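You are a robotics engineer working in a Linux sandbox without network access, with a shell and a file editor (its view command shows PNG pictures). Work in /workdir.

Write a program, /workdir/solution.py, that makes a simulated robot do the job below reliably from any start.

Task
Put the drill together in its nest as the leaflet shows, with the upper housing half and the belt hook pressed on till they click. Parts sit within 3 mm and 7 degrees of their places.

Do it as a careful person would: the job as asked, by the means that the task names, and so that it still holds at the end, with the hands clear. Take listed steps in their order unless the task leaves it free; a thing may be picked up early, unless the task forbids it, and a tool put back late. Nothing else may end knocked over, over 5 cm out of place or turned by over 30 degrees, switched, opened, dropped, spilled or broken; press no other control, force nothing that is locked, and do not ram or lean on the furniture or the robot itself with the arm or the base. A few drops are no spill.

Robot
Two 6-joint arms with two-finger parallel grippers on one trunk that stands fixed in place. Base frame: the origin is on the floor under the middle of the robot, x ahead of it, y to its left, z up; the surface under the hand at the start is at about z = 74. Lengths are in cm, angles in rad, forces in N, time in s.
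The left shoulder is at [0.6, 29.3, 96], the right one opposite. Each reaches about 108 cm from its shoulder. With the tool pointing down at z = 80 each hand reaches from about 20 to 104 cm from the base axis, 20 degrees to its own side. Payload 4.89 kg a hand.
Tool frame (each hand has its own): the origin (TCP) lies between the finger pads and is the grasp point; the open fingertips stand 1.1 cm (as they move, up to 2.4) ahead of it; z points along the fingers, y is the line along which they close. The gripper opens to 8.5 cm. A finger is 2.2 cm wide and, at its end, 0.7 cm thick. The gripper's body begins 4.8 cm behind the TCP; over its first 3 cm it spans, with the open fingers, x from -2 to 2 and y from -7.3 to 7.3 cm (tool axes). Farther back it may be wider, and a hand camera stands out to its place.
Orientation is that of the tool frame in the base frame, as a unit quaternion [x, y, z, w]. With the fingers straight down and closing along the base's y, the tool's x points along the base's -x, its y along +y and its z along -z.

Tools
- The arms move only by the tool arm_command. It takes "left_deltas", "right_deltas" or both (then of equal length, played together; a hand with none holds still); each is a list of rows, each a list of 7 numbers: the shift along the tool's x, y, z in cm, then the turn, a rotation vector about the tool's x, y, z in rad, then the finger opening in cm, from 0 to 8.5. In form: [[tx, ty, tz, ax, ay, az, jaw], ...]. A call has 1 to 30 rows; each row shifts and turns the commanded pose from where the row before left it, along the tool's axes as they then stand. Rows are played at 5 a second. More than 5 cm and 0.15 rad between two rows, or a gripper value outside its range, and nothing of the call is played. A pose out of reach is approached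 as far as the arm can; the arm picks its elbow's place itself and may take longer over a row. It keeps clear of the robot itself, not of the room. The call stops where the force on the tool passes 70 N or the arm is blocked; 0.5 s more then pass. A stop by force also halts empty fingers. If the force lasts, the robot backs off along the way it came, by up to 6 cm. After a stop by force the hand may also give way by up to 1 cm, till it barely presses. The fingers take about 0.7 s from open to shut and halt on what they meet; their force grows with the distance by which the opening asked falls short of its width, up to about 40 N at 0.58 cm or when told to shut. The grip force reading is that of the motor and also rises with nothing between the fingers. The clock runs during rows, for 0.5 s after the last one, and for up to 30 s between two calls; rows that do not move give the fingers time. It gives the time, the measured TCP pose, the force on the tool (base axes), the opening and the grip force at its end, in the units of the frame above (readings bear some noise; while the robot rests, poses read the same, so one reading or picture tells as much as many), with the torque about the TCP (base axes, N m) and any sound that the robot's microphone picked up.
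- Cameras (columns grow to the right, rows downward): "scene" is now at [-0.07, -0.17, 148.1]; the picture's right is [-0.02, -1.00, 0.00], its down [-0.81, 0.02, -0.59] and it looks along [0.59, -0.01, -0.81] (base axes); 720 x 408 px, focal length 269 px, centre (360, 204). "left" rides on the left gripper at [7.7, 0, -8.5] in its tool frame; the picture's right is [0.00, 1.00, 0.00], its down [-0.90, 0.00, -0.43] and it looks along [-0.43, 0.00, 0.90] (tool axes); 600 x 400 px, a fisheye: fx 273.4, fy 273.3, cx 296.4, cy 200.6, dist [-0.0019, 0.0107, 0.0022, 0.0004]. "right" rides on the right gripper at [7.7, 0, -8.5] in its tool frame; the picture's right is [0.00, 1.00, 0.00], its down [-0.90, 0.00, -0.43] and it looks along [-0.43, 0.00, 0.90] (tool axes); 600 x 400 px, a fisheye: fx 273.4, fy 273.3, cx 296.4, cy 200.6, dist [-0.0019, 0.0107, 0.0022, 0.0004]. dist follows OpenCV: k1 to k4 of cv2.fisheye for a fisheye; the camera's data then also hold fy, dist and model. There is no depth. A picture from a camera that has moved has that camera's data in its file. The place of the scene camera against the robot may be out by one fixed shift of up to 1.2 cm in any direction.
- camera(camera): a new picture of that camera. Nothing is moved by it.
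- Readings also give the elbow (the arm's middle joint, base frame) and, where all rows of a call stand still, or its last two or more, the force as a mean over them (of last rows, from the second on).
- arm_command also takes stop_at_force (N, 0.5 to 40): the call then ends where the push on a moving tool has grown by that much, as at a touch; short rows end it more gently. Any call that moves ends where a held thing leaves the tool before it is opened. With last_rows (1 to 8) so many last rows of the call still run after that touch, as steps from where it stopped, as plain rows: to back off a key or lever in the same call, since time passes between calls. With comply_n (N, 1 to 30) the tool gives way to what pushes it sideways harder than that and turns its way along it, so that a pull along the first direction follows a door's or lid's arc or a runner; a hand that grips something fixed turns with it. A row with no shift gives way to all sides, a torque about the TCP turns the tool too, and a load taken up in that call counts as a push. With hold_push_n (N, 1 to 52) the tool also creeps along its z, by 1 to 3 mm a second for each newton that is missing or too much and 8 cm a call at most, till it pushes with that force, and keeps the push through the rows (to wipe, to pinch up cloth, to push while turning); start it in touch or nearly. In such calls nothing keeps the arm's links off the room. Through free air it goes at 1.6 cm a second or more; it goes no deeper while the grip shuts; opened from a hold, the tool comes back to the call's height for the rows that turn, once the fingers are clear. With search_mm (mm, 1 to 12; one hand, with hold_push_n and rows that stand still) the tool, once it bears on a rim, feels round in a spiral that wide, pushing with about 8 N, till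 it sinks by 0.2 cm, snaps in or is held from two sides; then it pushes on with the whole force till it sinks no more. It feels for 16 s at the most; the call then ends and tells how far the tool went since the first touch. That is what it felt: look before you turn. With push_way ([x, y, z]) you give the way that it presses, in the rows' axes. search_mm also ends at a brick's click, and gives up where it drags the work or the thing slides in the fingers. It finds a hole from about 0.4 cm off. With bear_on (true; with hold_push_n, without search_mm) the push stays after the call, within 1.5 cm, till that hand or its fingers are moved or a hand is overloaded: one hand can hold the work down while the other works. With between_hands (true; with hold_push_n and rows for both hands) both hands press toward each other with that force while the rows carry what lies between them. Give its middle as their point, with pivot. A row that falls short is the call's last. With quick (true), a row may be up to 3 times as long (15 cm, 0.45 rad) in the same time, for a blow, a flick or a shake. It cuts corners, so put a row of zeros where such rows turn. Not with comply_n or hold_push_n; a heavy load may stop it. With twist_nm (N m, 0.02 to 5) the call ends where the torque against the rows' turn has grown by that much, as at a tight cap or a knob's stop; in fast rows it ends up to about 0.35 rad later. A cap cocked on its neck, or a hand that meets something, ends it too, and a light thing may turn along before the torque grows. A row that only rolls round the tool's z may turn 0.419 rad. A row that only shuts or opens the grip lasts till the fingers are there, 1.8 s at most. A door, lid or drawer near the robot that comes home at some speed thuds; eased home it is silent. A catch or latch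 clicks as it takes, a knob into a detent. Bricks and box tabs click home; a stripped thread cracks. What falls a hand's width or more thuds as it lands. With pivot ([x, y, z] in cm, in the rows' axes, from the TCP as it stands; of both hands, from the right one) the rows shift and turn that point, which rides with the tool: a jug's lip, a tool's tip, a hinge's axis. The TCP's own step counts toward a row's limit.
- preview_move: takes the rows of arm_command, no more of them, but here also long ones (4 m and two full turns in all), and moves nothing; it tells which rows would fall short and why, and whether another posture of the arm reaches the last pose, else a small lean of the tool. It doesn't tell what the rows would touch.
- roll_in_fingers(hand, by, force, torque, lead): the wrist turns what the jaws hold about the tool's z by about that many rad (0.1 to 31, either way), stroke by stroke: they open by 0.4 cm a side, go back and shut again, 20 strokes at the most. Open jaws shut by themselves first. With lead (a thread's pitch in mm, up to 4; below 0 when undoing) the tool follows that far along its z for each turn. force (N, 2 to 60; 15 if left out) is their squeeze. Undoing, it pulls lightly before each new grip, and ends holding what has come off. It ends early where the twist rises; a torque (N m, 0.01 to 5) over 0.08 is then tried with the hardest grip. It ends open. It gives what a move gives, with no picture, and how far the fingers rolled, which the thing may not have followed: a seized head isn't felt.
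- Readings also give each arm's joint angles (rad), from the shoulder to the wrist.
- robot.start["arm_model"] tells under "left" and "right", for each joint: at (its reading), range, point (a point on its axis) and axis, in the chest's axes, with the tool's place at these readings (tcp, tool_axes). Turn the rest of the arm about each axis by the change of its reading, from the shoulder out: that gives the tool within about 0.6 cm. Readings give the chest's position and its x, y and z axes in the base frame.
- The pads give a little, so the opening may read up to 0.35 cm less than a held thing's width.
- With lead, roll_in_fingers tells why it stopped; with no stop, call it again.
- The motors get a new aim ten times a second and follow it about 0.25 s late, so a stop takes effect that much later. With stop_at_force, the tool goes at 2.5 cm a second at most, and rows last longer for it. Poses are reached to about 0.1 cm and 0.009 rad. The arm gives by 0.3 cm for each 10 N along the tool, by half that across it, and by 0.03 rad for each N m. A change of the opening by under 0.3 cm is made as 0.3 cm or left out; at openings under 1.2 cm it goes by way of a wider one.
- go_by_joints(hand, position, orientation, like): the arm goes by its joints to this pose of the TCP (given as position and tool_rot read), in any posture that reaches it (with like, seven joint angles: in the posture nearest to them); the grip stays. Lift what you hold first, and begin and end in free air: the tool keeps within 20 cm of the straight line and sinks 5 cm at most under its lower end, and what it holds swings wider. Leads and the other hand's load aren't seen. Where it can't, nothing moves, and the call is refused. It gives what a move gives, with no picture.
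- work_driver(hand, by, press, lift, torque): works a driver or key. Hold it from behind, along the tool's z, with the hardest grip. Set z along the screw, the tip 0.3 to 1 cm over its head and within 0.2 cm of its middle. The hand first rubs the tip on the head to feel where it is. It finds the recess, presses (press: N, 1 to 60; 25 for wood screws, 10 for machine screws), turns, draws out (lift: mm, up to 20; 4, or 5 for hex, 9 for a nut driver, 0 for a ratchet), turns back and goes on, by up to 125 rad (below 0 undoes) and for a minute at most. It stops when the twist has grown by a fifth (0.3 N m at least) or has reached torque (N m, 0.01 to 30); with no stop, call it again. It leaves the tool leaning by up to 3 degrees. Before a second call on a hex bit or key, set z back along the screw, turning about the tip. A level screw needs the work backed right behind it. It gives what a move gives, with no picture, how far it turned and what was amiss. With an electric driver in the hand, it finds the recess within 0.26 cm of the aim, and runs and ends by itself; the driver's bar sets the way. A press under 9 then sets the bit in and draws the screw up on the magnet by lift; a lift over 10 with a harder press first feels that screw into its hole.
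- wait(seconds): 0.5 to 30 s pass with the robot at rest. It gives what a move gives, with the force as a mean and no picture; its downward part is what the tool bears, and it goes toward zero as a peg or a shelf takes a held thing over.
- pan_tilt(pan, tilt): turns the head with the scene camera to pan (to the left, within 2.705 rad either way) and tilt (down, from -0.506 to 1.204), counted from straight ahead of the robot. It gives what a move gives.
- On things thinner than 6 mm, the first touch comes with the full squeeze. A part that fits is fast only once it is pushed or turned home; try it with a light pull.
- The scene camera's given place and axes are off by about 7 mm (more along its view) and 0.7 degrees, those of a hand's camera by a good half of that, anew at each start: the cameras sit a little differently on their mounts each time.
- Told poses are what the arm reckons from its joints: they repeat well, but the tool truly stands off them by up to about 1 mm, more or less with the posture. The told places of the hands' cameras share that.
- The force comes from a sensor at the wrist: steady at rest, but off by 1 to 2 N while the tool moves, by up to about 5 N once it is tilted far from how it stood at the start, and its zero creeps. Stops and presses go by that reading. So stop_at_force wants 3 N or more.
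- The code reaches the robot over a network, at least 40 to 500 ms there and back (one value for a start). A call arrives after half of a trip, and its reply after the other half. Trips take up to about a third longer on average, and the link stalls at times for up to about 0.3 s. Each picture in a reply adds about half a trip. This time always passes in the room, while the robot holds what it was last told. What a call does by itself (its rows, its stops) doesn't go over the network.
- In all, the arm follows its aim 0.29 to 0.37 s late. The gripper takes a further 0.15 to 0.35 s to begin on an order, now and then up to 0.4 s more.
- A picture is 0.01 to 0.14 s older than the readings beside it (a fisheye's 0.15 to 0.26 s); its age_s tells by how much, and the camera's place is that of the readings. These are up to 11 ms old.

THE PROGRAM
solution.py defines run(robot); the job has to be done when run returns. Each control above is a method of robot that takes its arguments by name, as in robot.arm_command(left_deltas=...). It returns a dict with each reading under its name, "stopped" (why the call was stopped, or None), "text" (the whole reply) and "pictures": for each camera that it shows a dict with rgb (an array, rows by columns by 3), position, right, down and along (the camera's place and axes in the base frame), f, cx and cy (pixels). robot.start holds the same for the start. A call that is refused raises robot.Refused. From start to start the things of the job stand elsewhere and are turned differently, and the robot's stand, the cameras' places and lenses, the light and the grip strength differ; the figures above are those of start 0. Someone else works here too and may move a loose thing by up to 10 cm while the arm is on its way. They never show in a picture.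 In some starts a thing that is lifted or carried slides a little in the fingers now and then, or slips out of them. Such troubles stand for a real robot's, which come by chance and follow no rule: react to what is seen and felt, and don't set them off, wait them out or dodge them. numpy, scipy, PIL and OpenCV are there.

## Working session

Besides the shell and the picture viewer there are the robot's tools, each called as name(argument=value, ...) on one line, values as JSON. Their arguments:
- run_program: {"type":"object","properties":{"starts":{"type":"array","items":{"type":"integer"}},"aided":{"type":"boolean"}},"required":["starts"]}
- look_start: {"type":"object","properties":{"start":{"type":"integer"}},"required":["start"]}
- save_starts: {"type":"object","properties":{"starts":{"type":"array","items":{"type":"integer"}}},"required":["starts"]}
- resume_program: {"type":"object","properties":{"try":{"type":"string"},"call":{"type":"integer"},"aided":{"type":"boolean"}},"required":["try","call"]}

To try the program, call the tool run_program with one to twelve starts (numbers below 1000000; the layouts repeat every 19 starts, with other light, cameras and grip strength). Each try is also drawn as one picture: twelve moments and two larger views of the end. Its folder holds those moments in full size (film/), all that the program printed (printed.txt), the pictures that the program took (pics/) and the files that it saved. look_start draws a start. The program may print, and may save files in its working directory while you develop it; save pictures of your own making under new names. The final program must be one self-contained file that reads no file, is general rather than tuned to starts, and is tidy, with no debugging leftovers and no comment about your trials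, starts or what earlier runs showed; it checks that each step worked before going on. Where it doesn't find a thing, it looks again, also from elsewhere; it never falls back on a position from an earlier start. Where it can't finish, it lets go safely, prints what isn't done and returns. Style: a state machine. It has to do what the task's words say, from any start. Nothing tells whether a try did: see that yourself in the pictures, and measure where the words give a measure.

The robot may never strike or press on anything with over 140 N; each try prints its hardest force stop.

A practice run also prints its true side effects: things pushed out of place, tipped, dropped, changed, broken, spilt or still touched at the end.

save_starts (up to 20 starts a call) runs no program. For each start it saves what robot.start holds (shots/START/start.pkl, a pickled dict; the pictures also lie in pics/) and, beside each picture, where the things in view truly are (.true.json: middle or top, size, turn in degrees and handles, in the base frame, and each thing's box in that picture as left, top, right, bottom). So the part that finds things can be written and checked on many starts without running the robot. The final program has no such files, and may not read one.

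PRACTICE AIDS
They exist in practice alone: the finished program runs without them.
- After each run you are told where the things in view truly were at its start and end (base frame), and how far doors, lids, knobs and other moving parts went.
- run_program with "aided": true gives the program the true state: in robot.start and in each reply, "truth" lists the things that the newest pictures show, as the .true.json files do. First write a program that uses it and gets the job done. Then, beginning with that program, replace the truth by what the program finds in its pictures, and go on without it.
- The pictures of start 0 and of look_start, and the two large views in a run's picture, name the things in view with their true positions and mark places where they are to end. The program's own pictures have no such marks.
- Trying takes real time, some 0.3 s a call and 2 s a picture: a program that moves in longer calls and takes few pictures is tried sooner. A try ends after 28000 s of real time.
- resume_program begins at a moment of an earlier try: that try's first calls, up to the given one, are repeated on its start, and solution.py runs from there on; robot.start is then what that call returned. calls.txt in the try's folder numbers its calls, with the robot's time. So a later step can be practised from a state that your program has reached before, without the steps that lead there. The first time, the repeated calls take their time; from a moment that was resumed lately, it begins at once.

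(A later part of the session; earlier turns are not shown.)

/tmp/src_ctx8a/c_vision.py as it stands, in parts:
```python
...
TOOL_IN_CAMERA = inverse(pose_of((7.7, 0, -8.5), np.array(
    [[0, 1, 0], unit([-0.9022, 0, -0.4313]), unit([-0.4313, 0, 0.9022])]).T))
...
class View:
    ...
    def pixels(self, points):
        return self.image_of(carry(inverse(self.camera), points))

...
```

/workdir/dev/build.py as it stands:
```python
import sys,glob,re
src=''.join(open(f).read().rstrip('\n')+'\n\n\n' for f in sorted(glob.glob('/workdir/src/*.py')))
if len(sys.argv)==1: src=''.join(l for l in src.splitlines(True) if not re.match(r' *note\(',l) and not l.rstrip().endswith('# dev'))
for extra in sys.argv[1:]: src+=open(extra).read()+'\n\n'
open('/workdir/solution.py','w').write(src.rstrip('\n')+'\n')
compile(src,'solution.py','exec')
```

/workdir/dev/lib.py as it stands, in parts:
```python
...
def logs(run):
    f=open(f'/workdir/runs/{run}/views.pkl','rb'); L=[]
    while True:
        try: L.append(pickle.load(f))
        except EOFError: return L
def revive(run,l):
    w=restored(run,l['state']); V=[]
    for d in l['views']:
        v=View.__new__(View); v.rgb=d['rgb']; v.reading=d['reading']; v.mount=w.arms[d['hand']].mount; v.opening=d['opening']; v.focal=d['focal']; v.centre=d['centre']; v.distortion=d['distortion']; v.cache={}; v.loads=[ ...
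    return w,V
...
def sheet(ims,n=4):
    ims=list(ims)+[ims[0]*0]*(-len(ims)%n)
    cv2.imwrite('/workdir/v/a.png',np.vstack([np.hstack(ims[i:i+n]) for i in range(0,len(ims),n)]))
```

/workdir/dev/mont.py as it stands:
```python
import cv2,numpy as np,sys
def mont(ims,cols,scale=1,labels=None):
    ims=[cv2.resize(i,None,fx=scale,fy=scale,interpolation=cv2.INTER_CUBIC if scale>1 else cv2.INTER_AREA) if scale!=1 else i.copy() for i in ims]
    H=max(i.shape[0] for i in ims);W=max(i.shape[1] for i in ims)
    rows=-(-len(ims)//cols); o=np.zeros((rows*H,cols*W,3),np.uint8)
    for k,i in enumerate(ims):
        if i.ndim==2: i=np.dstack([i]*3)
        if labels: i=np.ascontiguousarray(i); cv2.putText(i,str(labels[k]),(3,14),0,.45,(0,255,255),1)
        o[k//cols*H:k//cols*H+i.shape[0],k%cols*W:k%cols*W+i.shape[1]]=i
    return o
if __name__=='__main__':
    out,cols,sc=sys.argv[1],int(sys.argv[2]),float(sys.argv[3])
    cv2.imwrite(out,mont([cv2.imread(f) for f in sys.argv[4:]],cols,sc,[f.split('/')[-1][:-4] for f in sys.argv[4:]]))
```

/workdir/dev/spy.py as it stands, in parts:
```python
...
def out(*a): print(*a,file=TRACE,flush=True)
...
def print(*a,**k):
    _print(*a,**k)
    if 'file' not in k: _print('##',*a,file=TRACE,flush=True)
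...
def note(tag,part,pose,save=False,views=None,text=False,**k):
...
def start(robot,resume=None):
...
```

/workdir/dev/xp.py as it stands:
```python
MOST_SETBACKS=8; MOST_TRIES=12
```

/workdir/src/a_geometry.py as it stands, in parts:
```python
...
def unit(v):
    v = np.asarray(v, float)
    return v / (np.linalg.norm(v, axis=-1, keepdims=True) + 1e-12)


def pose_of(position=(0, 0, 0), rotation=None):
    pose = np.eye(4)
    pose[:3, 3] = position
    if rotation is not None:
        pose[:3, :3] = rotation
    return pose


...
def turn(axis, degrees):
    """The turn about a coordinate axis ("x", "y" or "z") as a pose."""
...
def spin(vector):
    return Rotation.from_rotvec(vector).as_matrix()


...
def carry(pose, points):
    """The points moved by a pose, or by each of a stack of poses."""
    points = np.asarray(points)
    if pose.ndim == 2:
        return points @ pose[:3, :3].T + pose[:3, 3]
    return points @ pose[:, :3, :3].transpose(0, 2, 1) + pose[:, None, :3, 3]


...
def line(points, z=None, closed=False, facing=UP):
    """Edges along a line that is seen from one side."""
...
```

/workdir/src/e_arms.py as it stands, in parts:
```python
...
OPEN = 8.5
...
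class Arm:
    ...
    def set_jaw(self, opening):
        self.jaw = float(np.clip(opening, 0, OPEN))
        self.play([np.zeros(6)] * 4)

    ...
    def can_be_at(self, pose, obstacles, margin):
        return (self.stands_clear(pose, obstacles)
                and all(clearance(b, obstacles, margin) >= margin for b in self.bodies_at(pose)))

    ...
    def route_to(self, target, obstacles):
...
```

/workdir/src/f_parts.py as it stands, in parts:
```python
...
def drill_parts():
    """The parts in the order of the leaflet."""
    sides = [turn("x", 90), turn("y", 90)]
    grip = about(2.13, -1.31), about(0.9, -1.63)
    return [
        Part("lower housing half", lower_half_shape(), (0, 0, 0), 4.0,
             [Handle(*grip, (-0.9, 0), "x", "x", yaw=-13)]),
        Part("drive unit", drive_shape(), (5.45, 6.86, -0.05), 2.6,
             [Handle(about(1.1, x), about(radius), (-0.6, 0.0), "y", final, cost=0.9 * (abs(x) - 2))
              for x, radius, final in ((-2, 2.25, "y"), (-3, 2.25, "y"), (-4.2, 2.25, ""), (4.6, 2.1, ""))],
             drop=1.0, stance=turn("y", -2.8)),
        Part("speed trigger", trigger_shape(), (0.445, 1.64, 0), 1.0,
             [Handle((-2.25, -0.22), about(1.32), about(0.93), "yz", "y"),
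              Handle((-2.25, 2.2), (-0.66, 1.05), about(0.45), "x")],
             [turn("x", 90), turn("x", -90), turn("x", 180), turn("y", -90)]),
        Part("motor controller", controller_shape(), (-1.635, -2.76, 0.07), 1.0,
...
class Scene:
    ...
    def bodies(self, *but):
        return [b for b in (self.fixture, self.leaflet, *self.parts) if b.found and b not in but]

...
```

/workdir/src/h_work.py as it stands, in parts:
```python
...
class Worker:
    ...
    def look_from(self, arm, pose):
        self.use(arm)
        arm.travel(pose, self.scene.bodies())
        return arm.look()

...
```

```bash
cd /workdir; cat dev/res.sh; cat src/e_arms.py; sed -n 1,60p src/c_vision.py
```

```text
#!/bin/bash
# usage: res.sh RUN N [STATE] [extra python lines]
cat > /workdir/dev/x2.py <<EOT
def run(robot):
    w=start(robot,'/workdir/runs/$1/state_$2.pkl')
    $4
    w.run(State.${3:-CHOOSE})
EOT
cd /workdir && python dev/build.py dev/spy.py dev/xp.py dev/x2.py
# ----------------------------------------------------------------------------
# The arms: reach, clearance and moves.
# ----------------------------------------------------------------------------

CRUISE = TABLE + 7.5    # Nothing that lies or stands loose on the table is higher.
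DOWN = pose_of(rotation=np.diag([-1.0, 1.0, -1.0]))
OPEN = 8.5


class Setback(Exception):
    """Something did not go as planned."""


def gap(a, b, most):
    """The clearance between two bodies, up to `most`."""
    if np.linalg.norm(a.position - b.position) > a.shape.radius + b.shape.radius + most:
        return most
    relative = inverse(b.pose) @ a.pose
    most = b.shape.gap_to(carry(relative, a.shape.probes), most)
    return a.shape.gap_to(carry(inverse(relative), b.shape.probes), most)


def clearance(body, obstacles, most):
    """The clearance of a body from the table and the obstacles, up to `most`."""
    least = min(most, body.lowest() - TABLE)
    for obstacle in obstacles:
        if least <= 0:
            break
        least = gap(body, obstacle, least)
    return least


def hand_at(pose, opening):
    return Body(hand_shape(round(opening, 1)), pose)


class Posture:
    """How an arm stands for a pose of its tool, with the elbow up."""

    UPPER, FORE, WRIST, TOOL, OFFSET = 42.5, 39.2, 10.0, 24.2, 13.4
    STAND_TOP, STAND_REACH = 79.5, 29.0     # The plate on which the arms stand.

    def __init__(self, side, pose):
        base = np.array([6.0, 42.0 * side, 96.0])
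        wrist = pose[:3, 3] - self.TOOL * pose[:3, 2]
        distance = max(np.linalg.norm((wrist - base)[:2]), self.OFFSET)
        self.pan = heading(wrist - base) + side * np.degrees(np.arcsin(self.OFFSET / distance))
        outward, across = turn("z", self.pan)[:3, :2].T
        link = unit(np.cross(pose[:3, 2], across))
        knuckle = wrist - self.WRIST * link
        span = np.hypot((knuckle - base) @ outward, knuckle[2] - base[2])
        cos = (span ** 2 - self.UPPER ** 2 - self.FORE ** 2) / (2 * self.UPPER * self.FORE)
        self.bend = np.degrees(np.arccos(np.clip(cos, -1, 1)))
        self.roll = np.degrees(np.arctan2(-link @ pose[:3, 1], -link @ pose[:3, 0]))
        self.joints = np.array([wrist, knuckle, knuckle + side * 12.7 * across])
        floor = self.STAND_TOP if self.joints[:, 0].min() < self.STAND_REACH else TABLE
        self.possible = (distance > 28 and 16 < self.bend < 150 and abs(self.roll) < 168
                         and knuckle[2] > floor + 7.5)


class Arm:
    """One arm with its gripper and camera. Poses are those that the camera tells."""

    def __init__(self, robot, name, readings):
        self.robot, self.name, self.readings = robot, name, readings
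        self.side = 1 if name == "left" else -1
        self.mount = Mount()
        self.offset = np.zeros(6)
        self.jaw = OPEN
        self.load = None
        self.failures = []
        self.clicked = self.popped = False

    def reading(self, key):
        return np.array(self.readings[f"{self.name}_{key}"], float)

    def told_pose(self):
        return pose_of(self.reading("position"),
                       Rotation.from_quat(self.reading("tool_rot")).as_matrix())

    @property
    def pose(self):
        return shift(*self.mount.bias) @ nudged(self.told_pose(), self.offset)

    @property
    def width(self):
        return float(np.clip(self.reading("grip_width"), 0, OPEN))

    @property
    def force(self):
        return self.reading("ft_force")

    def view_of(self, picture):
        view = View(picture, self.mount, self.width, [self.load] if self.load else [])
        self.offset = step_between(self.told_pose(), view.reading @ TOOL_IN_CAMERA)
        return view

    def look(self):
        return self.view_of(self.robot.camera(camera=self.name)["pictures"][self.name])

    def posture(self, pose):
        return Posture(self.side, pose)

    def play(self, rows, **options):
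        """Play rows of shift and turn; tells why they were stopped, if they were."""
        rows = [[float(v) for v in row] + [float(self.jaw)] for row in rows]
        for first in range(0, len(rows), 30):
            reply = self.robot.arm_command(**{f"{self.name}_deltas": rows[first:first + 30]}, **options)
            self.readings.update(reply)
            heard = str(reply.get("heard"))
            self.clicked |= "snap" in heard or "click" in heard
            self.popped |= "pop" in heard
            if reply["stopped"]:
                return reply["stopped"]
        return None

    def move(self, *waypoints, stride=4.5, rest=2, **options):
        """Go straight from waypoint to waypoint."""
        rows, here = [], self.pose
        for waypoint in waypoints:
            distance, angle = apart(here, waypoint)
            for pose in between(here, waypoint, int(max(distance / stride, angle / 8)) + 1):
                rows.append(step_between(np.eye(4), inverse(here) @ pose))
                here = pose
        return self.play(rows + [np.zeros(6)] * rest, **options)

    def settle(self, target):
        """Creep up on a target close by. The arm moves in steps of about 1 mm and half
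        a degree, so the demands are eased from try to try."""
        for ease in (1.0, 1.2, 1.4, 1.7, 2.0):
            step = step_between(self.pose, target)
            if np.linalg.norm(step[:2]) < 0.04 * ease and abs(step[3:]).max() < 0.004 * ease:
                return
            self.move(nudged(self.pose, 0.7 * step), rest=1)

    def push(self, force, rows, **options):
        """Bear down with a force for some rows."""
        self.play([np.zeros(6)] * rows, hold_push_n=force, push_way=(-self.pose[2, :3]).tolist(), **options)

    def set_jaw(self, opening):
        self.jaw = float(np.clip(opening, 0, OPEN))
        self.play([np.zeros(6)] * 4)

    def bodies_at(self, pose):
        """The hand and its load at a pose of the tool."""
        bodies = [hand_at(pose, max(self.width, self.jaw))]
        return bodies + ([Body(self.load.shape, pose @ self.load.pose)] if self.load else [])

    def ease(self, pose):
        """0 for a pose that the arm takes at ease, less for one at the end of its reach
        or like one in which something has gone wrong."""
        posture = self.posture(pose)
        failures = sum(abs(pose - other)[:3, 3].max() < 2 and abs(pose - other)[:3, :3].max() < 0.2
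                       for other in self.failures)
        if not posture.possible or failures > 2:
            return -np.inf
        return (-0.02 * max(0, 45 - posture.bend) - 0.001 * abs(posture.roll) - 0.001 * abs(posture.pan)
                - 0.6 * failures)

    def stands_clear(self, pose, obstacles):
        posture = self.posture(pose)
        return posture.possible and all(
            o.shape.gap_to(carry(inverse(o.pose), posture.joints), 8) >= 8 for o in obstacles)

    def can_be_at(self, pose, obstacles, margin):
        return (self.stands_clear(pose, obstacles)
                and all(clearance(b, obstacles, margin) >= margin for b in self.bodies_at(pose)))

    def lift_needed(self, pose, floor):
        """How far a pose has to rise for hand and load to be above a height."""
        lowest = min(body.lowest() for body in self.bodies_at(pose))
        return max(0.0, floor - lowest)

    def raised(self, pose, floor):
        """A pose raised above a floor, or as far towards it as the arm reaches."""
        lifts = np.linspace(self.lift_needed(pose, floor), self.lift_needed(pose, CRUISE), 8)
        poses = [shift(z=lift) @ pose for lift in lifts]
        return next((p for p in poses if self.posture(p).possible), poses[-1])

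    def routes(self, start, target):
        """Ways to a target, the shortest first: up, across and down again."""
        for floor in (CRUISE, CRUISE + 5, CRUISE + 11, CRUISE + 21):
            first, last = self.raised(start, floor), self.raised(target, floor)
            yield [first, last, target]
            middle = shift(*(first[:3, 3] + last[:3, 3]) / 2)
            rolls = [self.posture(p).roll for p in (first, last)]
            for ahead, roll in itertools.product((0, -12, 14), (np.mean(rolls), *rolls)):
                place = shift(x=ahead) @ middle @ DOWN
                place = place @ turn("z", self.posture(place).roll - roll)
                yield [first, self.raised(place, floor), last, target]

    def route_to(self, target, obstacles):
        start = self.pose
        for route in self.routes(start, target):
            poses = [route[0]]
            for a, b in zip(route[:-2], route[1:-1]):
                distance, angle = apart(a, b)
                poses += between(a, b, int(max(distance / 2.5, angle / 12)) + 1)
            rolls = [self.posture(p).roll for p in poses]
            if abs(np.diff(rolls)).max() < 60 and all(self.can_be_at(p, obstacles, 0.8) for p in poses[1:]):
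                return route
        return None

    def travel(self, target, obstacles):
        route = self.route_to(target, obstacles)
        if route is None:
            raise Setback(f"the {self.name} arm has no free way")
        stopped = self.move(*route)
        if stopped or apart(self.pose, target)[0] > 1.0:
            raise Setback(f"the {self.name} arm did not arrive: {stopped}")

# ----------------------------------------------------------------------------
# Pictures, and fitting shapes to their edges.
# ----------------------------------------------------------------------------

TOOL_IN_CAMERA = inverse(pose_of((7.7, 0, -8.5), np.array(
    [[0, 1, 0], unit([-0.9022, 0, -0.4313]), unit([-0.4313, 0, 0.9022])]).T))
OPPONENT = np.float32([[0.33, 0.34, 0.33], [0.6, -0.6, 0], [0.3, 0.3, -0.6]])


class Mount:
    """Where a hand's camera truly sits, relative to where it is told to be, and the
    small shift that makes this arm's readings agree with the other's."""

    def __init__(self):
        self.pose = np.eye(4)
        self.bias = np.zeros(3)
        self.rays = None


class View:
    """One picture of a hand's fisheye camera."""

    def __init__(self, picture, mount, opening, loads=()):
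        self.rgb, self.mount, self.opening, self.loads = picture["rgb"], mount, opening, list(loads)
        u, _, vt = np.linalg.svd(np.array([picture[k] for k in ("right", "down", "along")]))
        self.reading = pose_of(picture["position"], (u @ vt).T)
        self.focal = np.float32([picture["f"], picture.get("fy", picture["f"])])
        self.centre = np.float32([picture["cx"], picture["cy"]])
        self.distortion = np.float32(picture.get("dist", np.zeros(4)))
        self.cache = {}

    @property
    def told(self):
        return shift(*self.mount.bias) @ self.reading

    @property
    def tool(self):
        return self.told @ TOOL_IN_CAMERA

    @property
    def camera(self):
        return self.told @ self.mount.pose

    @property
    def eye(self):
        return self.camera[:3, 3]

    def image_of(self, local):
        """The pixels of points given in the camera's frame."""
        off_axis = np.hypot(local[..., 0], local[..., 1]) + 1e-9
        angle = np.arctan2(off_axis, local[..., 2])
        k, square = self.distortion, angle * angle
        bent = angle * (1 + square * (k[0] + square * (k[1] + square * (k[2] + square * k[3]))))
        return local[..., :2] * (bent / off_axis)[..., None] * self.focal + self.centre

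    def pixels(self, points):
        return self.image_of(carry(inverse(self.camera), points))

    def local_rays(self):
```

```bash
cd /workdir; cat > dev/x3.py <<'EOT'
def read_leaflet(w):
    sc=w.scene; arm=w.plan.arm; L=sc.leaflet.pose
    up=unit(np.array([0,13.45,26.5])); n=np.cross(up,[1,0,0]); n=n*np.sign(-n[1])   # outward normal
    V=[]
    arm.set_jaw(OPEN)
    for x,s in [(15,4.5),(11,4.5),(5,4.5),(-5,4.5),(-15,4.5),(15,12),(5,12),(-5,12),(-15,12),(-15,19),(-5,19),(5,19),(15,19)]:
        p=carry(L,np.array([x,-9.65,0])+s*up); N=L[:3,:3]@n; X=L[:3,0]
        done=False
        for dist in (12,13,14.5,16,19):
            for tilt in (0,10,20,30,40):
                for roll in (0,180,90,-90):
                    z=spin(np.radians(-tilt)*X)@(-N)
                    if z[2]>(-N)[2]+1e-6: z=spin(np.radians(tilt)*X)@(-N)
                    cam=pose_of(p-dist*z,np.c_[X,np.cross(z,X),z])@turn('z',roll)
                    tool=cam@TOOL_IN_CAMERA
                    if arm.can_be_at(tool,sc.bodies(),0.9) and arm.route_to(tool,sc.bodies()):
                        try:
                            v=w.look_from(arm,tool); V.append(v); out(x,s,dist,tilt,roll)
                            note('leaf',sc.lower,None,views=[v])
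                        except Setback as e: out('fail',e)
                        done=True; break
                if done: break
            if done: break
def run(robot):
    w=start(robot,'/workdir/runs/039_start208/state_81.pkl'); read_leaflet(w)
EOT
python dev/build.py dev/spy.py dev/xp.py dev/x3.py
```

```text
(no output)
```

resume_program(try="039_start208", call=81, aided=true)

```text
start 208: the program ran to its end; ended at 246 s after 29 calls; force stops 0; side effects: none; picture: runs/042_start208/film.png
truly, at the start (base frame, cm): lower housing half middle [54.4, 13.2, 76.1], turned -109.0 degrees; drive unit middle [62.3, -51.6, 76.5], turned -168.0 degrees; speed trigger middle [65.9, -24.5, 75.1], turned -176.0 degrees; motor controller middle [79.9, -42.2, 74.9], turned -168.0 degrees; terminal block middle [46.4, -36.4, 75.4], turned -140.0 degrees; lamp module middle [47.0, 0.8, 74.9], turned 51.0 degrees; gear selector middle [57.7, -20.2, 75.5], turned 37.0 degrees; reversing bar middle [56.5, -43.5, 77.4], turned -90.0 degrees; upper housing half middle [63.8, 42.4, 76.3], turned 45.0 degrees; belt hook middle [70.4, 10.2, 74.7], turned -22.0 degrees
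truly, at the end (base frame, cm): lower housing half middle [65.0, -1.2, 77.1], turned -90.0 degrees; drive unit middle [71.8, -6.5, 78.8], turned -90.0 degrees; speed trigger middle [65.9, -24.5, 75.1], turned -176.0 degrees; motor controller middle [79.9, -42.2, 74.9], turned -168.0 degrees; terminal block middle [46.4, -36.4, 75.4], turned -140.0 degrees; lamp module middle [47.0, 0.8, 74.9], turned 51.0 degrees; gear selector middle [57.7, -20.2, 75.5], turned 37.0 degrees; reversing bar middle [56.5, -43.5, 77.4], turned -90.0 degrees; upper housing half middle [63.8, 42.4, 76.3], turned 45.0 degrees; belt hook middle [70.4, 10.2, 74.7], turned -22.0 degrees; leaflet middle [93.8, -2.2, 87.3], turned -86.0 degrees
```

```bash
cd /workdir/dev; export OMP_NUM_THREADS=1 OPENBLAS_NUM_THREADS=1; cat ../runs/042_start208/trace.txt | head -40; cat > t70.py <<'EOT'
from lib import *
run='042_start208'; ims=[]
for l in logs(run):
    w,V=revive(run,l); ims.append(V[0].rgb[...,::-1])
sheet(ims[:6],2)
EOT
python t70.py
```

```text
15 4.5 14.5 0 180
 86 leaf lower
11 4.5 14.5 0 180
 88 leaf lower
5 4.5 14.5 0 180
 90 leaf lower
-5 4.5 14.5 0 180
 92 leaf lower
-15 4.5 13 40 0
 94 leaf lower
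15 12 14.5 0 180
 96 leaf lower
5 12 14.5 0 180
 98 leaf lower
-5 12 12 40 0
100 leaf lower
-15 12 12 40 0
102 leaf lower
-15 19 12 30 0
104 leaf lower
-5 19 12 40 0
106 leaf lower
5 19 14.5 0 180
108 leaf lower
15 19 14.5 0 180
110 leaf lower
```

View /workdir/v/a.png

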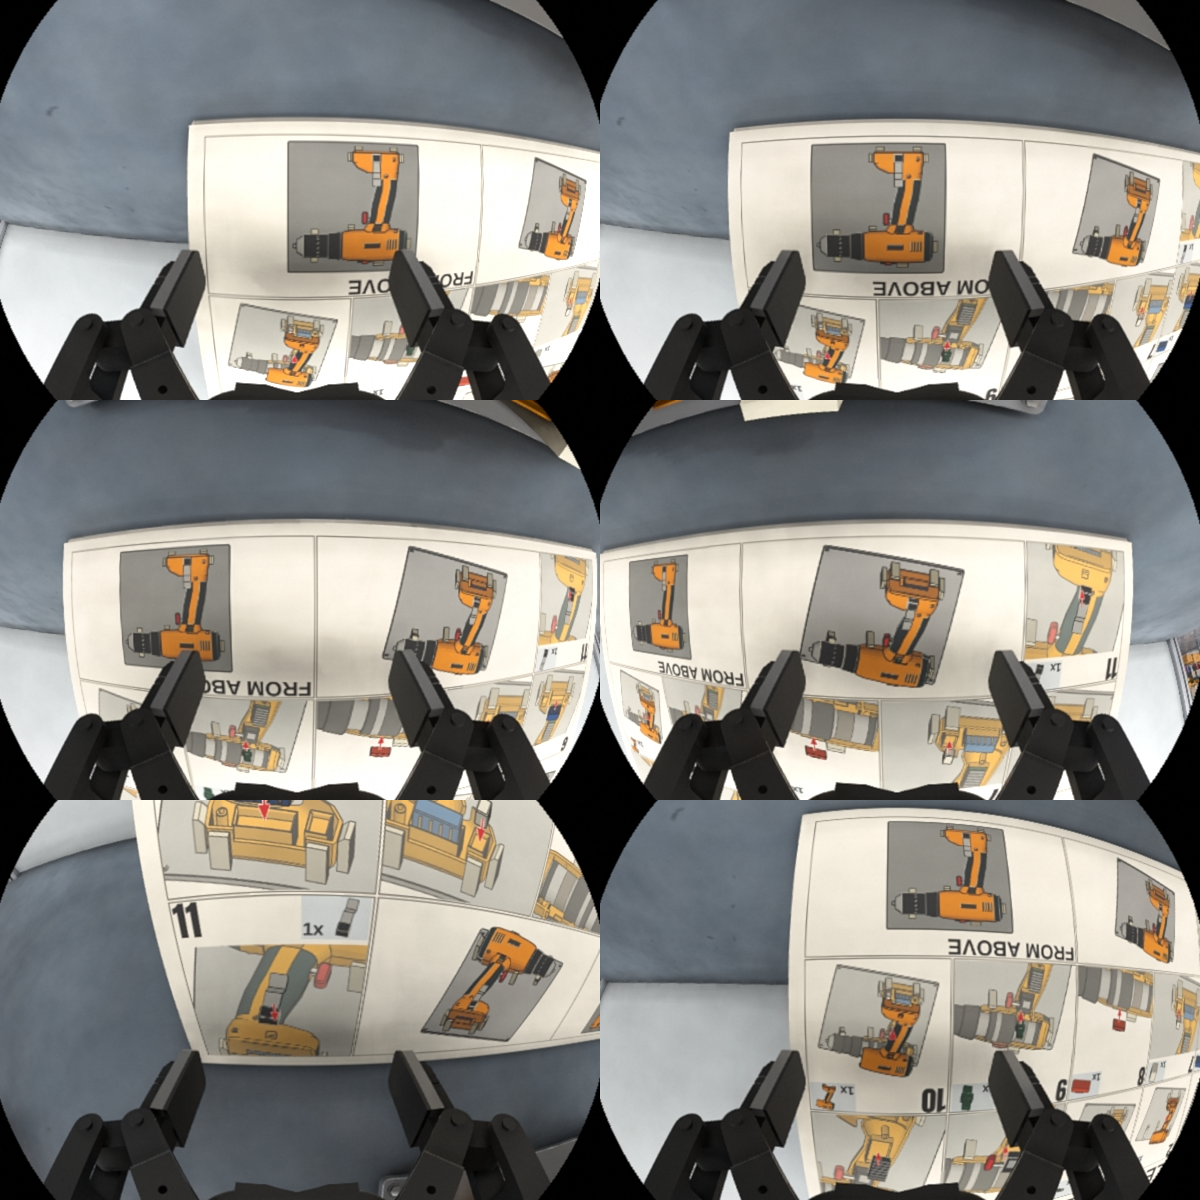

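```bash
cd /workdir/dev; export OMP_NUM_THREADS=1 OPENBLAS_NUM_THREADS=1; cat > t71.py <<'EOT'
from lib import *
run='042_start208'; L=logs(run); ims=[]
up=unit(np.array([0,13.45,26.5]))
def rect(i,x0,x1,s0,s1,sc):
    w,V=revive(run,L[i]); v=V[0]; P=w.scene.leaflet.pose
    xs=np.arange(x0,x1,1/sc); ss=np.arange(s1,s0,-1/sc)
    X,S=np.meshgrid(xs,ss)
    pts=np.array([0,-9.65,0])+X[...,None]*np.array([1,0,0])+S[...,None]*up
    px=v.pixels(carry(P,pts.reshape(-1,3))).reshape(*X.shape,2).astype(np.float32)
    return cv2.remap(v.rgb[...,::-1].copy(),px[...,0],px[...,1],cv2.INTER_LANCZOS4)
if __name__=='__main__':
    im=rect(1,8.5,16.5,0.5,8.5,140)
    cv2.imwrite('/workdir/v/a.png',im); print(im.shape)
EOT
python t71.py
```

```text
(1120, 1120, 3)
```

View /workdir/v/a.png

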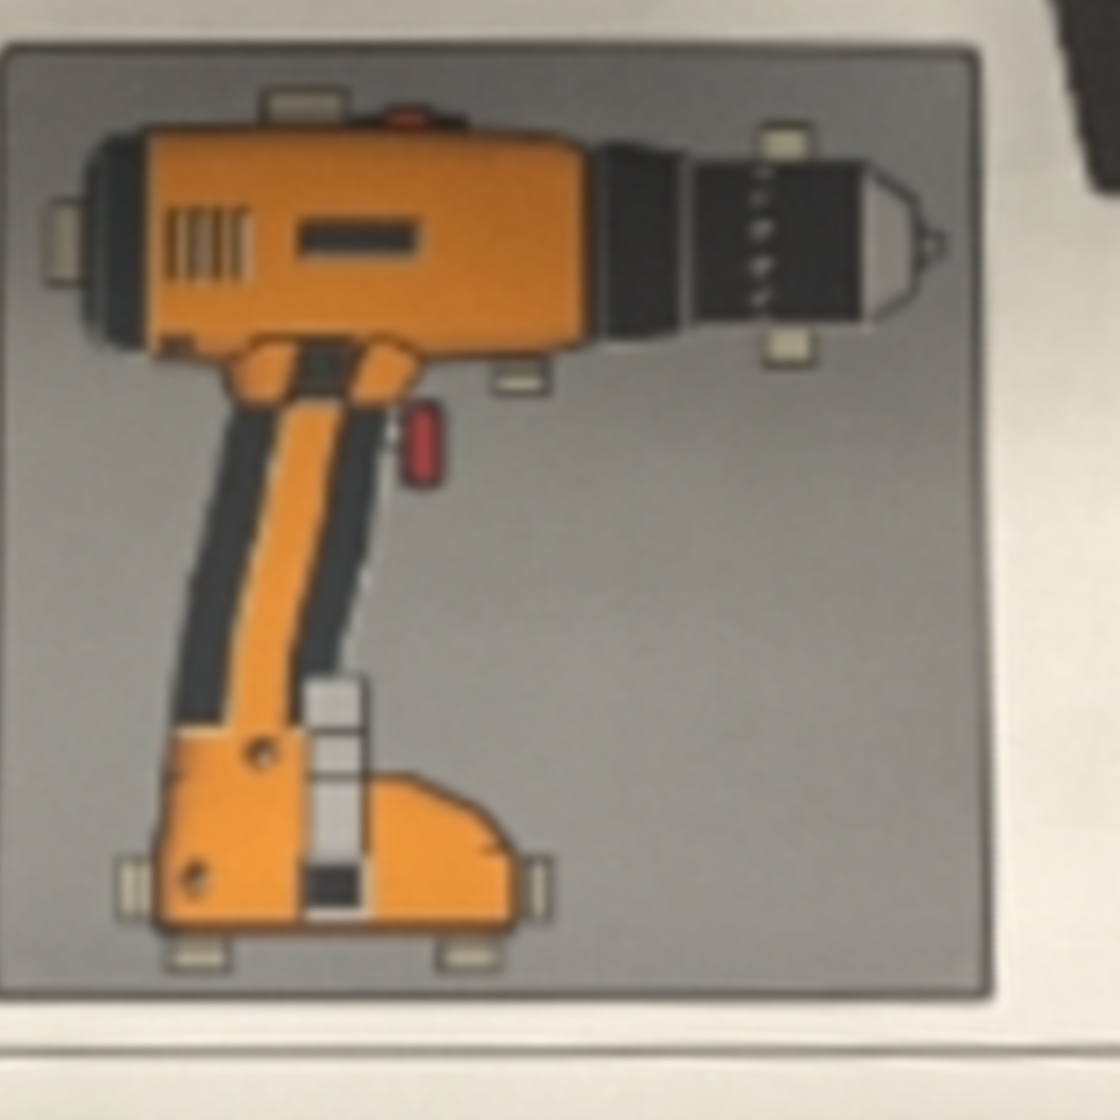

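```bash
cd /workdir/dev; export OMP_NUM_THREADS=1 OPENBLAS_NUM_THREADS=1; cat > t72.py <<'EOT'
from t71 import *
from scipy.ndimage import map_coordinates
res=[]
for i,(x0,x1) in ((0,(8,17)),(1,(8,17)),(2,(8,17))):
    im=rect(i,x0,x1,0.3,9.3,120); g=cv2.cvtColor(im,cv2.COLOR_BGR2GRAY).astype(float)
    # plate outline: dark line next to bright paper
    m=(g<175).astype(np.uint8); m=cv2.morphologyEx(m,cv2.MORPH_OPEN,np.ones((25,25)))
    n,lab=cv2.connectedComponents(m); k=lab[700,800]; ys,xs=np.nonzero(lab==k)
    def darkline(pts,d):
        o=[]
        for p in pts:
            t=np.arange(-30,30,.25); pr=map_coordinates(g,[p[1]+t*d[1],p[0]+t*d[0]],order=1); j=pr.argmin(); o.append(p+t[j]*np.array(d))
        o=np.array(o); l=cv2.fitLine(o.astype(np.float32),cv2.DIST_L1,0,.01,.01).ravel(); return np.cross([l[2],l[3],1],[l[2]+l[0],l[3]+l[1],1])
    M=lab==k
    rows=np.arange(400,850,15); cols=np.arange(450,850,15)
    Lf=darkline([np.array([np.nonzero(M[r])[0].min(),r]) for r in rows],(1,0)); R=darkline([np.array([np.nonzero(M[r])[0].max(),r]) for r in rows],(1,0))
    cols=np.arange(250,850,15)
    T=darkline([np.array([c,np.nonzero(M[:,c])[0].min()]) for c in cols],(0,1)); B=darkline([np.array([c,np.nonzero(M[:,c])[0].max()]) for c in cols],(0,1))
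    C=[np.cross(a,b) for a,b in((Lf,T),(R,T),(R,B),(Lf,B))]; C=np.float32([c[:2]/c[2] for c in C]); print(C.round())
    sc=45; X=np.array([-9.2,15.19])+.835; Y=np.array([12.32,-11.29])-.465
    f=lambda x,y:((x+9)*sc,(12.5-y)*sc)
    H=cv2.getPerspectiveTransform(C,np.float32([f(X[0],Y[0]),f(X[1],Y[0]),f(X[1],Y[1]),f(X[0],Y[1])]))
    o=cv2.warpPerspective(im,H,(26*sc,25*sc),flags=cv2.INTER_CUBIC)[60:440].copy()
    for x,col in [(-6.2,(0,255,0)),(6.2,(0,255,0)),(-4.58,(0,255,0)),(-.88,(0,255,0)),(2.11,(0,255,0)),(9.8+.835,(255,255,0)),(11+.835,(255,255,0))]+[(5.45+d,(255,0,255)) for d in(.97,3.3,7.78,8.95)]:
        u=int(round(f(x,0)[0]))
        for y in range(0,380,12): cv2.line(o,(u,y),(u,y+4),col,1)
    res.append(o)
cv2.imwrite('/workdir/v/a.png',np.vstack(res))
EOT
python t72.py
```

```text
[[ 68. 135.]
 [902. 140.]
 [905. 949.]
 [ 49. 949.]]
[[ 67. -33.]
 [887. 182.]
 [907. 948.]
 [ 52. 948.]]
[[  57. -162.]
 [ 893.  174.]
 [ 916.  948.]
 [  65.  948.]]
```

View /workdir/v/a.png

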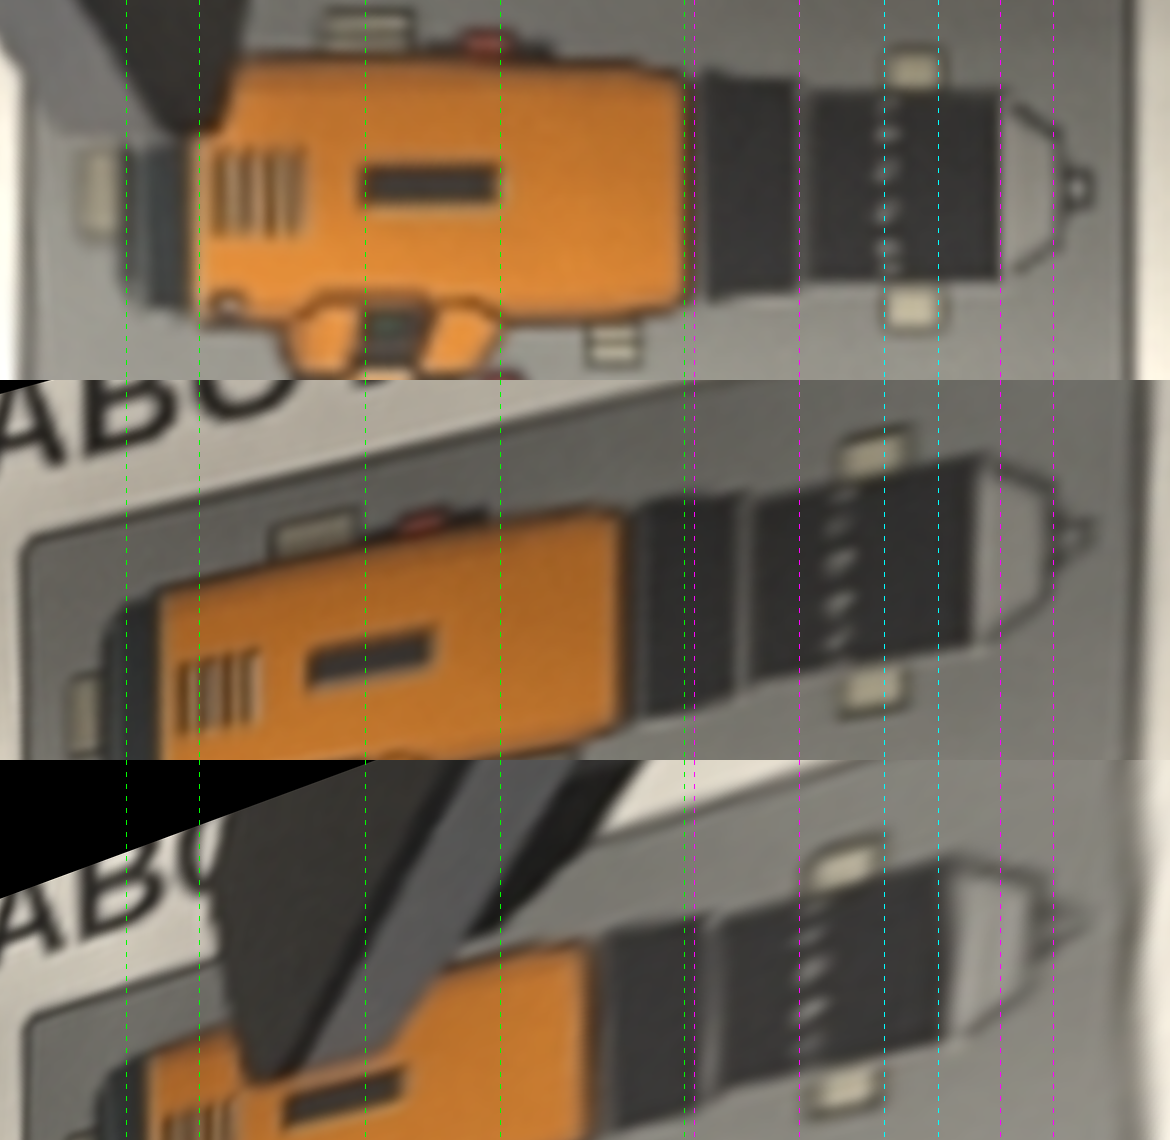

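```bash
cd /workdir; sed -i 's/drive_shape(), (5.45, 6.86, -0.05)/drive_shape(), (5.5, 6.86, -0.05)/' src/f_parts.py; python dev/build.py dev/spy.py dev/xp.py; cat dev/xp.py
```

```text
MOST_SETBACKS=8; MOST_TRIES=12
```

run_program(starts=[207,210,211,212,213], aided=true)

```text
start 207: the program ran to its end; ended at 915 s after 377 calls; force stops 0; side effects: none; picture: runs/043_start207/film.png
truly, at the start (base frame, cm): lower housing half middle [45.4, 19.9, 75.9], turned 132.0 degrees; drive unit middle [46.9, -21.2, 76.5], turned -105.0 degrees; speed trigger middle [66.6, -42.4, 74.9], turned 58.0 degrees; motor controller middle [79.4, 13.5, 74.9], turned -139.0 degrees; terminal block middle [58.9, -36.7, 76.0], turned -176.0 degrees; lamp module middle [77.1, -37.3, 74.9], turned -162.0 degrees; gear selector middle [51.7, 1.0, 74.5], turned 82.0 degrees; reversing bar middle [56.5, -33.5, 77.4], turned -90.0 degrees; upper housing half middle [73.2, 43.9, 76.3], turned 60.0 degrees; belt hook middle [49.6, 42.3, 74.7], turned -170.0 degrees
truly, at the end (base frame, cm): lower housing half middle [65.0, 8.8, 77.1], turned -90.0 degrees; drive unit middle [71.8, 3.5, 78.7], turned -90.0 degrees; speed trigger middle [66.7, 8.4, 78.8], turned -90.0 degrees; terminal block middle [56.3, 9.5, 78.8], turned -91.0 degrees; reversing bar middle [69.0, 9.2, 78.8], turned -90.0 degrees; upper housing half middle [64.9, 8.8, 81.1], turned -90.0 degrees; belt hook middle [58.2, 8.8, 83.5], turned -90.0 degrees
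lower housing half: in place
drive unit: in place
speed trigger: in place
motor controller: in place
terminal block: in place
lamp module: in place
gear selector: in place
reversing bar: in place
upper housing half: in place
belt hook: in place
The drill is put together.

start 210: the program ran to its end; ended at 1128 s after 438 calls; force stops 0; side effects: none; picture: runs/043_start210/film.png
truly, at the start (base frame, cm): lower housing half middle [79.4, 28.0, 76.3], turned -90.0 degrees; drive unit middle [70.6, -3.4, 77.3], turned -176.0 degrees; speed trigger middle [84.8, -5.5, 75.7], turned 128.0 degrees; motor controller middle [69.0, -11.6, 75.5], turned -51.0 degrees; terminal block middle [81.2, -18.3, 74.6], turned 69.0 degrees; lamp module middle [82.0, 9.4, 75.7], turned 35.0 degrees; gear selector middle [77.1, -20.6, 75.1], turned -6.0 degrees; reversing bar middle [71.5, -33.5, 77.4], turned -90.0 degrees; upper housing half middle [83.8, 47.6, 76.3], turned -119.0 degrees; belt hook middle [58.6, 16.8, 74.7], turned 10.0 degrees
truly, at the end (base frame, cm): lower housing half middle [80.0, 8.8, 77.1], turned -90.0 degrees; drive unit middle [86.8, 3.5, 78.8], turned -90.0 degrees; speed trigger middle [81.7, 8.4, 78.8], turned -90.0 degrees; terminal block middle [71.3, 9.5, 78.8], turned 90.0 degrees; reversing bar middle [84.0, 9.2, 78.8], turned -90.0 degrees; upper housing half middle [79.9, 8.8, 81.1], turned -90.0 degrees; belt hook middle [73.2, 8.8, 83.5], turned -90.0 degrees
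lower housing half: in place
drive unit: in place
speed trigger: in place
motor controller: in place
terminal block: in place
lamp module: in place
STRAIGHTEN: the left arm has no free way
reversing bar: in place
upper housing half: in place
belt hook: in place
The drill is put together.

start 211: the program ran to its end; ended at 372 s after 163 calls; force stops 0; side effects: none; picture: runs/043_start211/film.png
truly, at the start (base frame, cm): lower housing half middle [59.4, 28.0, 76.3], turned -90.0 degrees; drive unit middle [53.2, 1.1, 77.3], turned 6.0 degrees; speed trigger middle [41.2, -9.7, 74.9], turned 0.0 degrees; motor controller middle [47.3, -30.5, 75.2], turned -109.0 degrees; terminal block middle [61.3, -16.7, 74.6], turned -71.0 degrees; lamp module middle [64.9, -34.7, 74.5], turned -94.0 degrees; gear selector middle [81.2, -23.4, 74.9], turned 10.0 degrees; reversing bar middle [51.5, -33.5, 77.4], turned -90.0 degrees; upper housing half middle [65.1, 54.3, 76.3], turned 141.0 degrees; belt hook middle [47.9, 47.6, 74.7], turned 113.0 degrees; leaflet middle [82.4, 5.4, 87.3], turned -87.0 degrees
truly, at the end (base frame, cm): lower housing half middle [59.9, 8.8, 77.1], turned -90.0 degrees; drive unit middle [66.8, 3.4, 78.7], turned -90.0 degrees; speed trigger middle [61.6, 8.4, 78.8], turned -90.0 degrees; motor controller middle [47.3, -30.5, 75.2], turned -109.0 degrees; terminal block middle [61.3, -16.7, 74.6], turned -71.0 degrees; lamp module middle [64.9, -34.7, 74.5], turned -94.0 degrees; gear selector middle [81.2, -23.4, 74.9], turned 10.0 degrees; reversing bar middle [51.5, -33.5, 77.4], turned -90.0 degrees; upper housing half middle [65.1, 54.3, 76.3], turned 141.0 degrees; belt hook middle [47.9, 47.6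, 74.7], turned 113.0 degrees
SEARCH: the left arm did not arrive: None
lower housing half: in place
drive unit: in place
speed trigger: in place
INSPECT: the left arm did not arrive: None
INSPECT: the left arm did not arrive: None
INSPECT: the left arm did not arrive: None
INSPECT: the left arm did not arrive: None
INSPECT: the left arm did not arrive: None
INSPECT: the left arm did not arrive: None
INSPECT: the left arm did not arrive: None
Not done: motor controller, terminal block, lamp module, gear selector, reversing bar, upper housing half, belt hook.

start 212: the program ran to its end; ended at 827 s after 378 calls; force stops 0; side effects: none; picture: runs/043_start212/film.png
truly, at the start (base frame, cm): lower housing half middle [74.4, 28.0, 76.3], turned -90.0 degrees; drive unit middle [71.3, -6.3, 77.3], turned 88.0 degrees; speed trigger middle [55.1, -0.4, 74.9], turned -175.0 degrees; motor controller middle [53.7, -14.5, 74.9], turned -100.0 degrees; terminal block middle [86.9, -8.6, 75.4], turned -138.0 degrees; lamp module middle [85.4, -18.5, 75.5], turned 64.0 degrees; gear selector middle [64.3, -12.0, 75.5], turned -174.0 degrees; reversing bar middle [66.5, -33.5, 77.4], turned -90.0 degrees; upper housing half middle [71.2, 52.8, 76.3], turned -75.0 degrees; belt hook middle [88.6, 13.3, 74.7], turned -20.0 degrees
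truly, at the end (base frame, cm): lower housing half middle [75.0, 8.8, 77.1], turned -90.0 degrees; drive unit middle [81.9, 3.5, 78.8], turned -90.0 degrees; speed trigger middle [76.7, 8.4, 78.8], turned -90.0 degrees; terminal block middle [66.3, 9.5, 78.8], turned -90.0 degrees; reversing bar middle [78.9, 9.2, 78.8], turned -90.0 degrees; upper housing half middle [74.9, 8.8, 81.1], turned -90.0 degrees; belt hook middle [68.2, 8.9, 83.5], turned -90.0 degrees
lower housing half: in place
drive unit: in place
speed trigger: in place
motor controller: in place
terminal block: in place
lamp module: in place
gear selector: in place
reversing bar: in place
upper housing half: in place
belt hook: in place
The drill is put together.

start 213: the program ran to its end; ended at 844 s after 359 calls; force stops 0; side effects: none; picture: runs/043_start213/film.png
truly, at the start (base frame, cm): lower housing half middle [73.9, 13.9, 75.9], turned -88.0 degrees; drive unit middle [64.4, -11.1, 76.7], turned 154.0 degrees; speed trigger middle [66.7, -31.4, 75.1], turned 128.0 degrees; motor controller middle [80.3, -4.9, 75.7], turned 105.0 degrees; terminal block middle [71.2, -51.6, 75.4], turned -163.0 degrees; lamp module middle [79.1, 3.6, 75.7], turned -37.0 degrees; gear selector middle [88.2, -32.0, 75.5], turned -162.0 degrees; reversing bar middle [71.5, -43.5, 77.4], turned -90.0 degrees; upper housing half middle [92.4, 40.8, 76.3], turned 5.0 degrees; belt hook middle [88.1, 24.9, 74.7], turned 88.0 degrees
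truly, at the end (base frame, cm): lower housing half middle [80.0, -1.2, 77.1], turned -90.0 degrees; drive unit middle [86.9, -6.6, 78.8], turned -90.0 degrees; speed trigger middle [81.7, -1.6, 78.8], turned -90.0 degrees; terminal block middle [71.3, -0.6, 78.8], turned -90.0 degrees; reversing bar middle [84.0, -0.8, 78.8], turned -90.0 degrees; upper housing half middle [79.9, -1.2, 81.1], turned -90.0 degrees; belt hook middle [73.2, -1.2, 83.5], turned -90.0 degrees
lower housing half: in place
drive unit: in place
speed trigger: in place
motor controller: in place
terminal block: in place
lamp module: in place
STRAIGHTEN: the right arm has no free way
reversing bar: in place
upper housing half: in place
belt hook: in place
The drill is put together.
```

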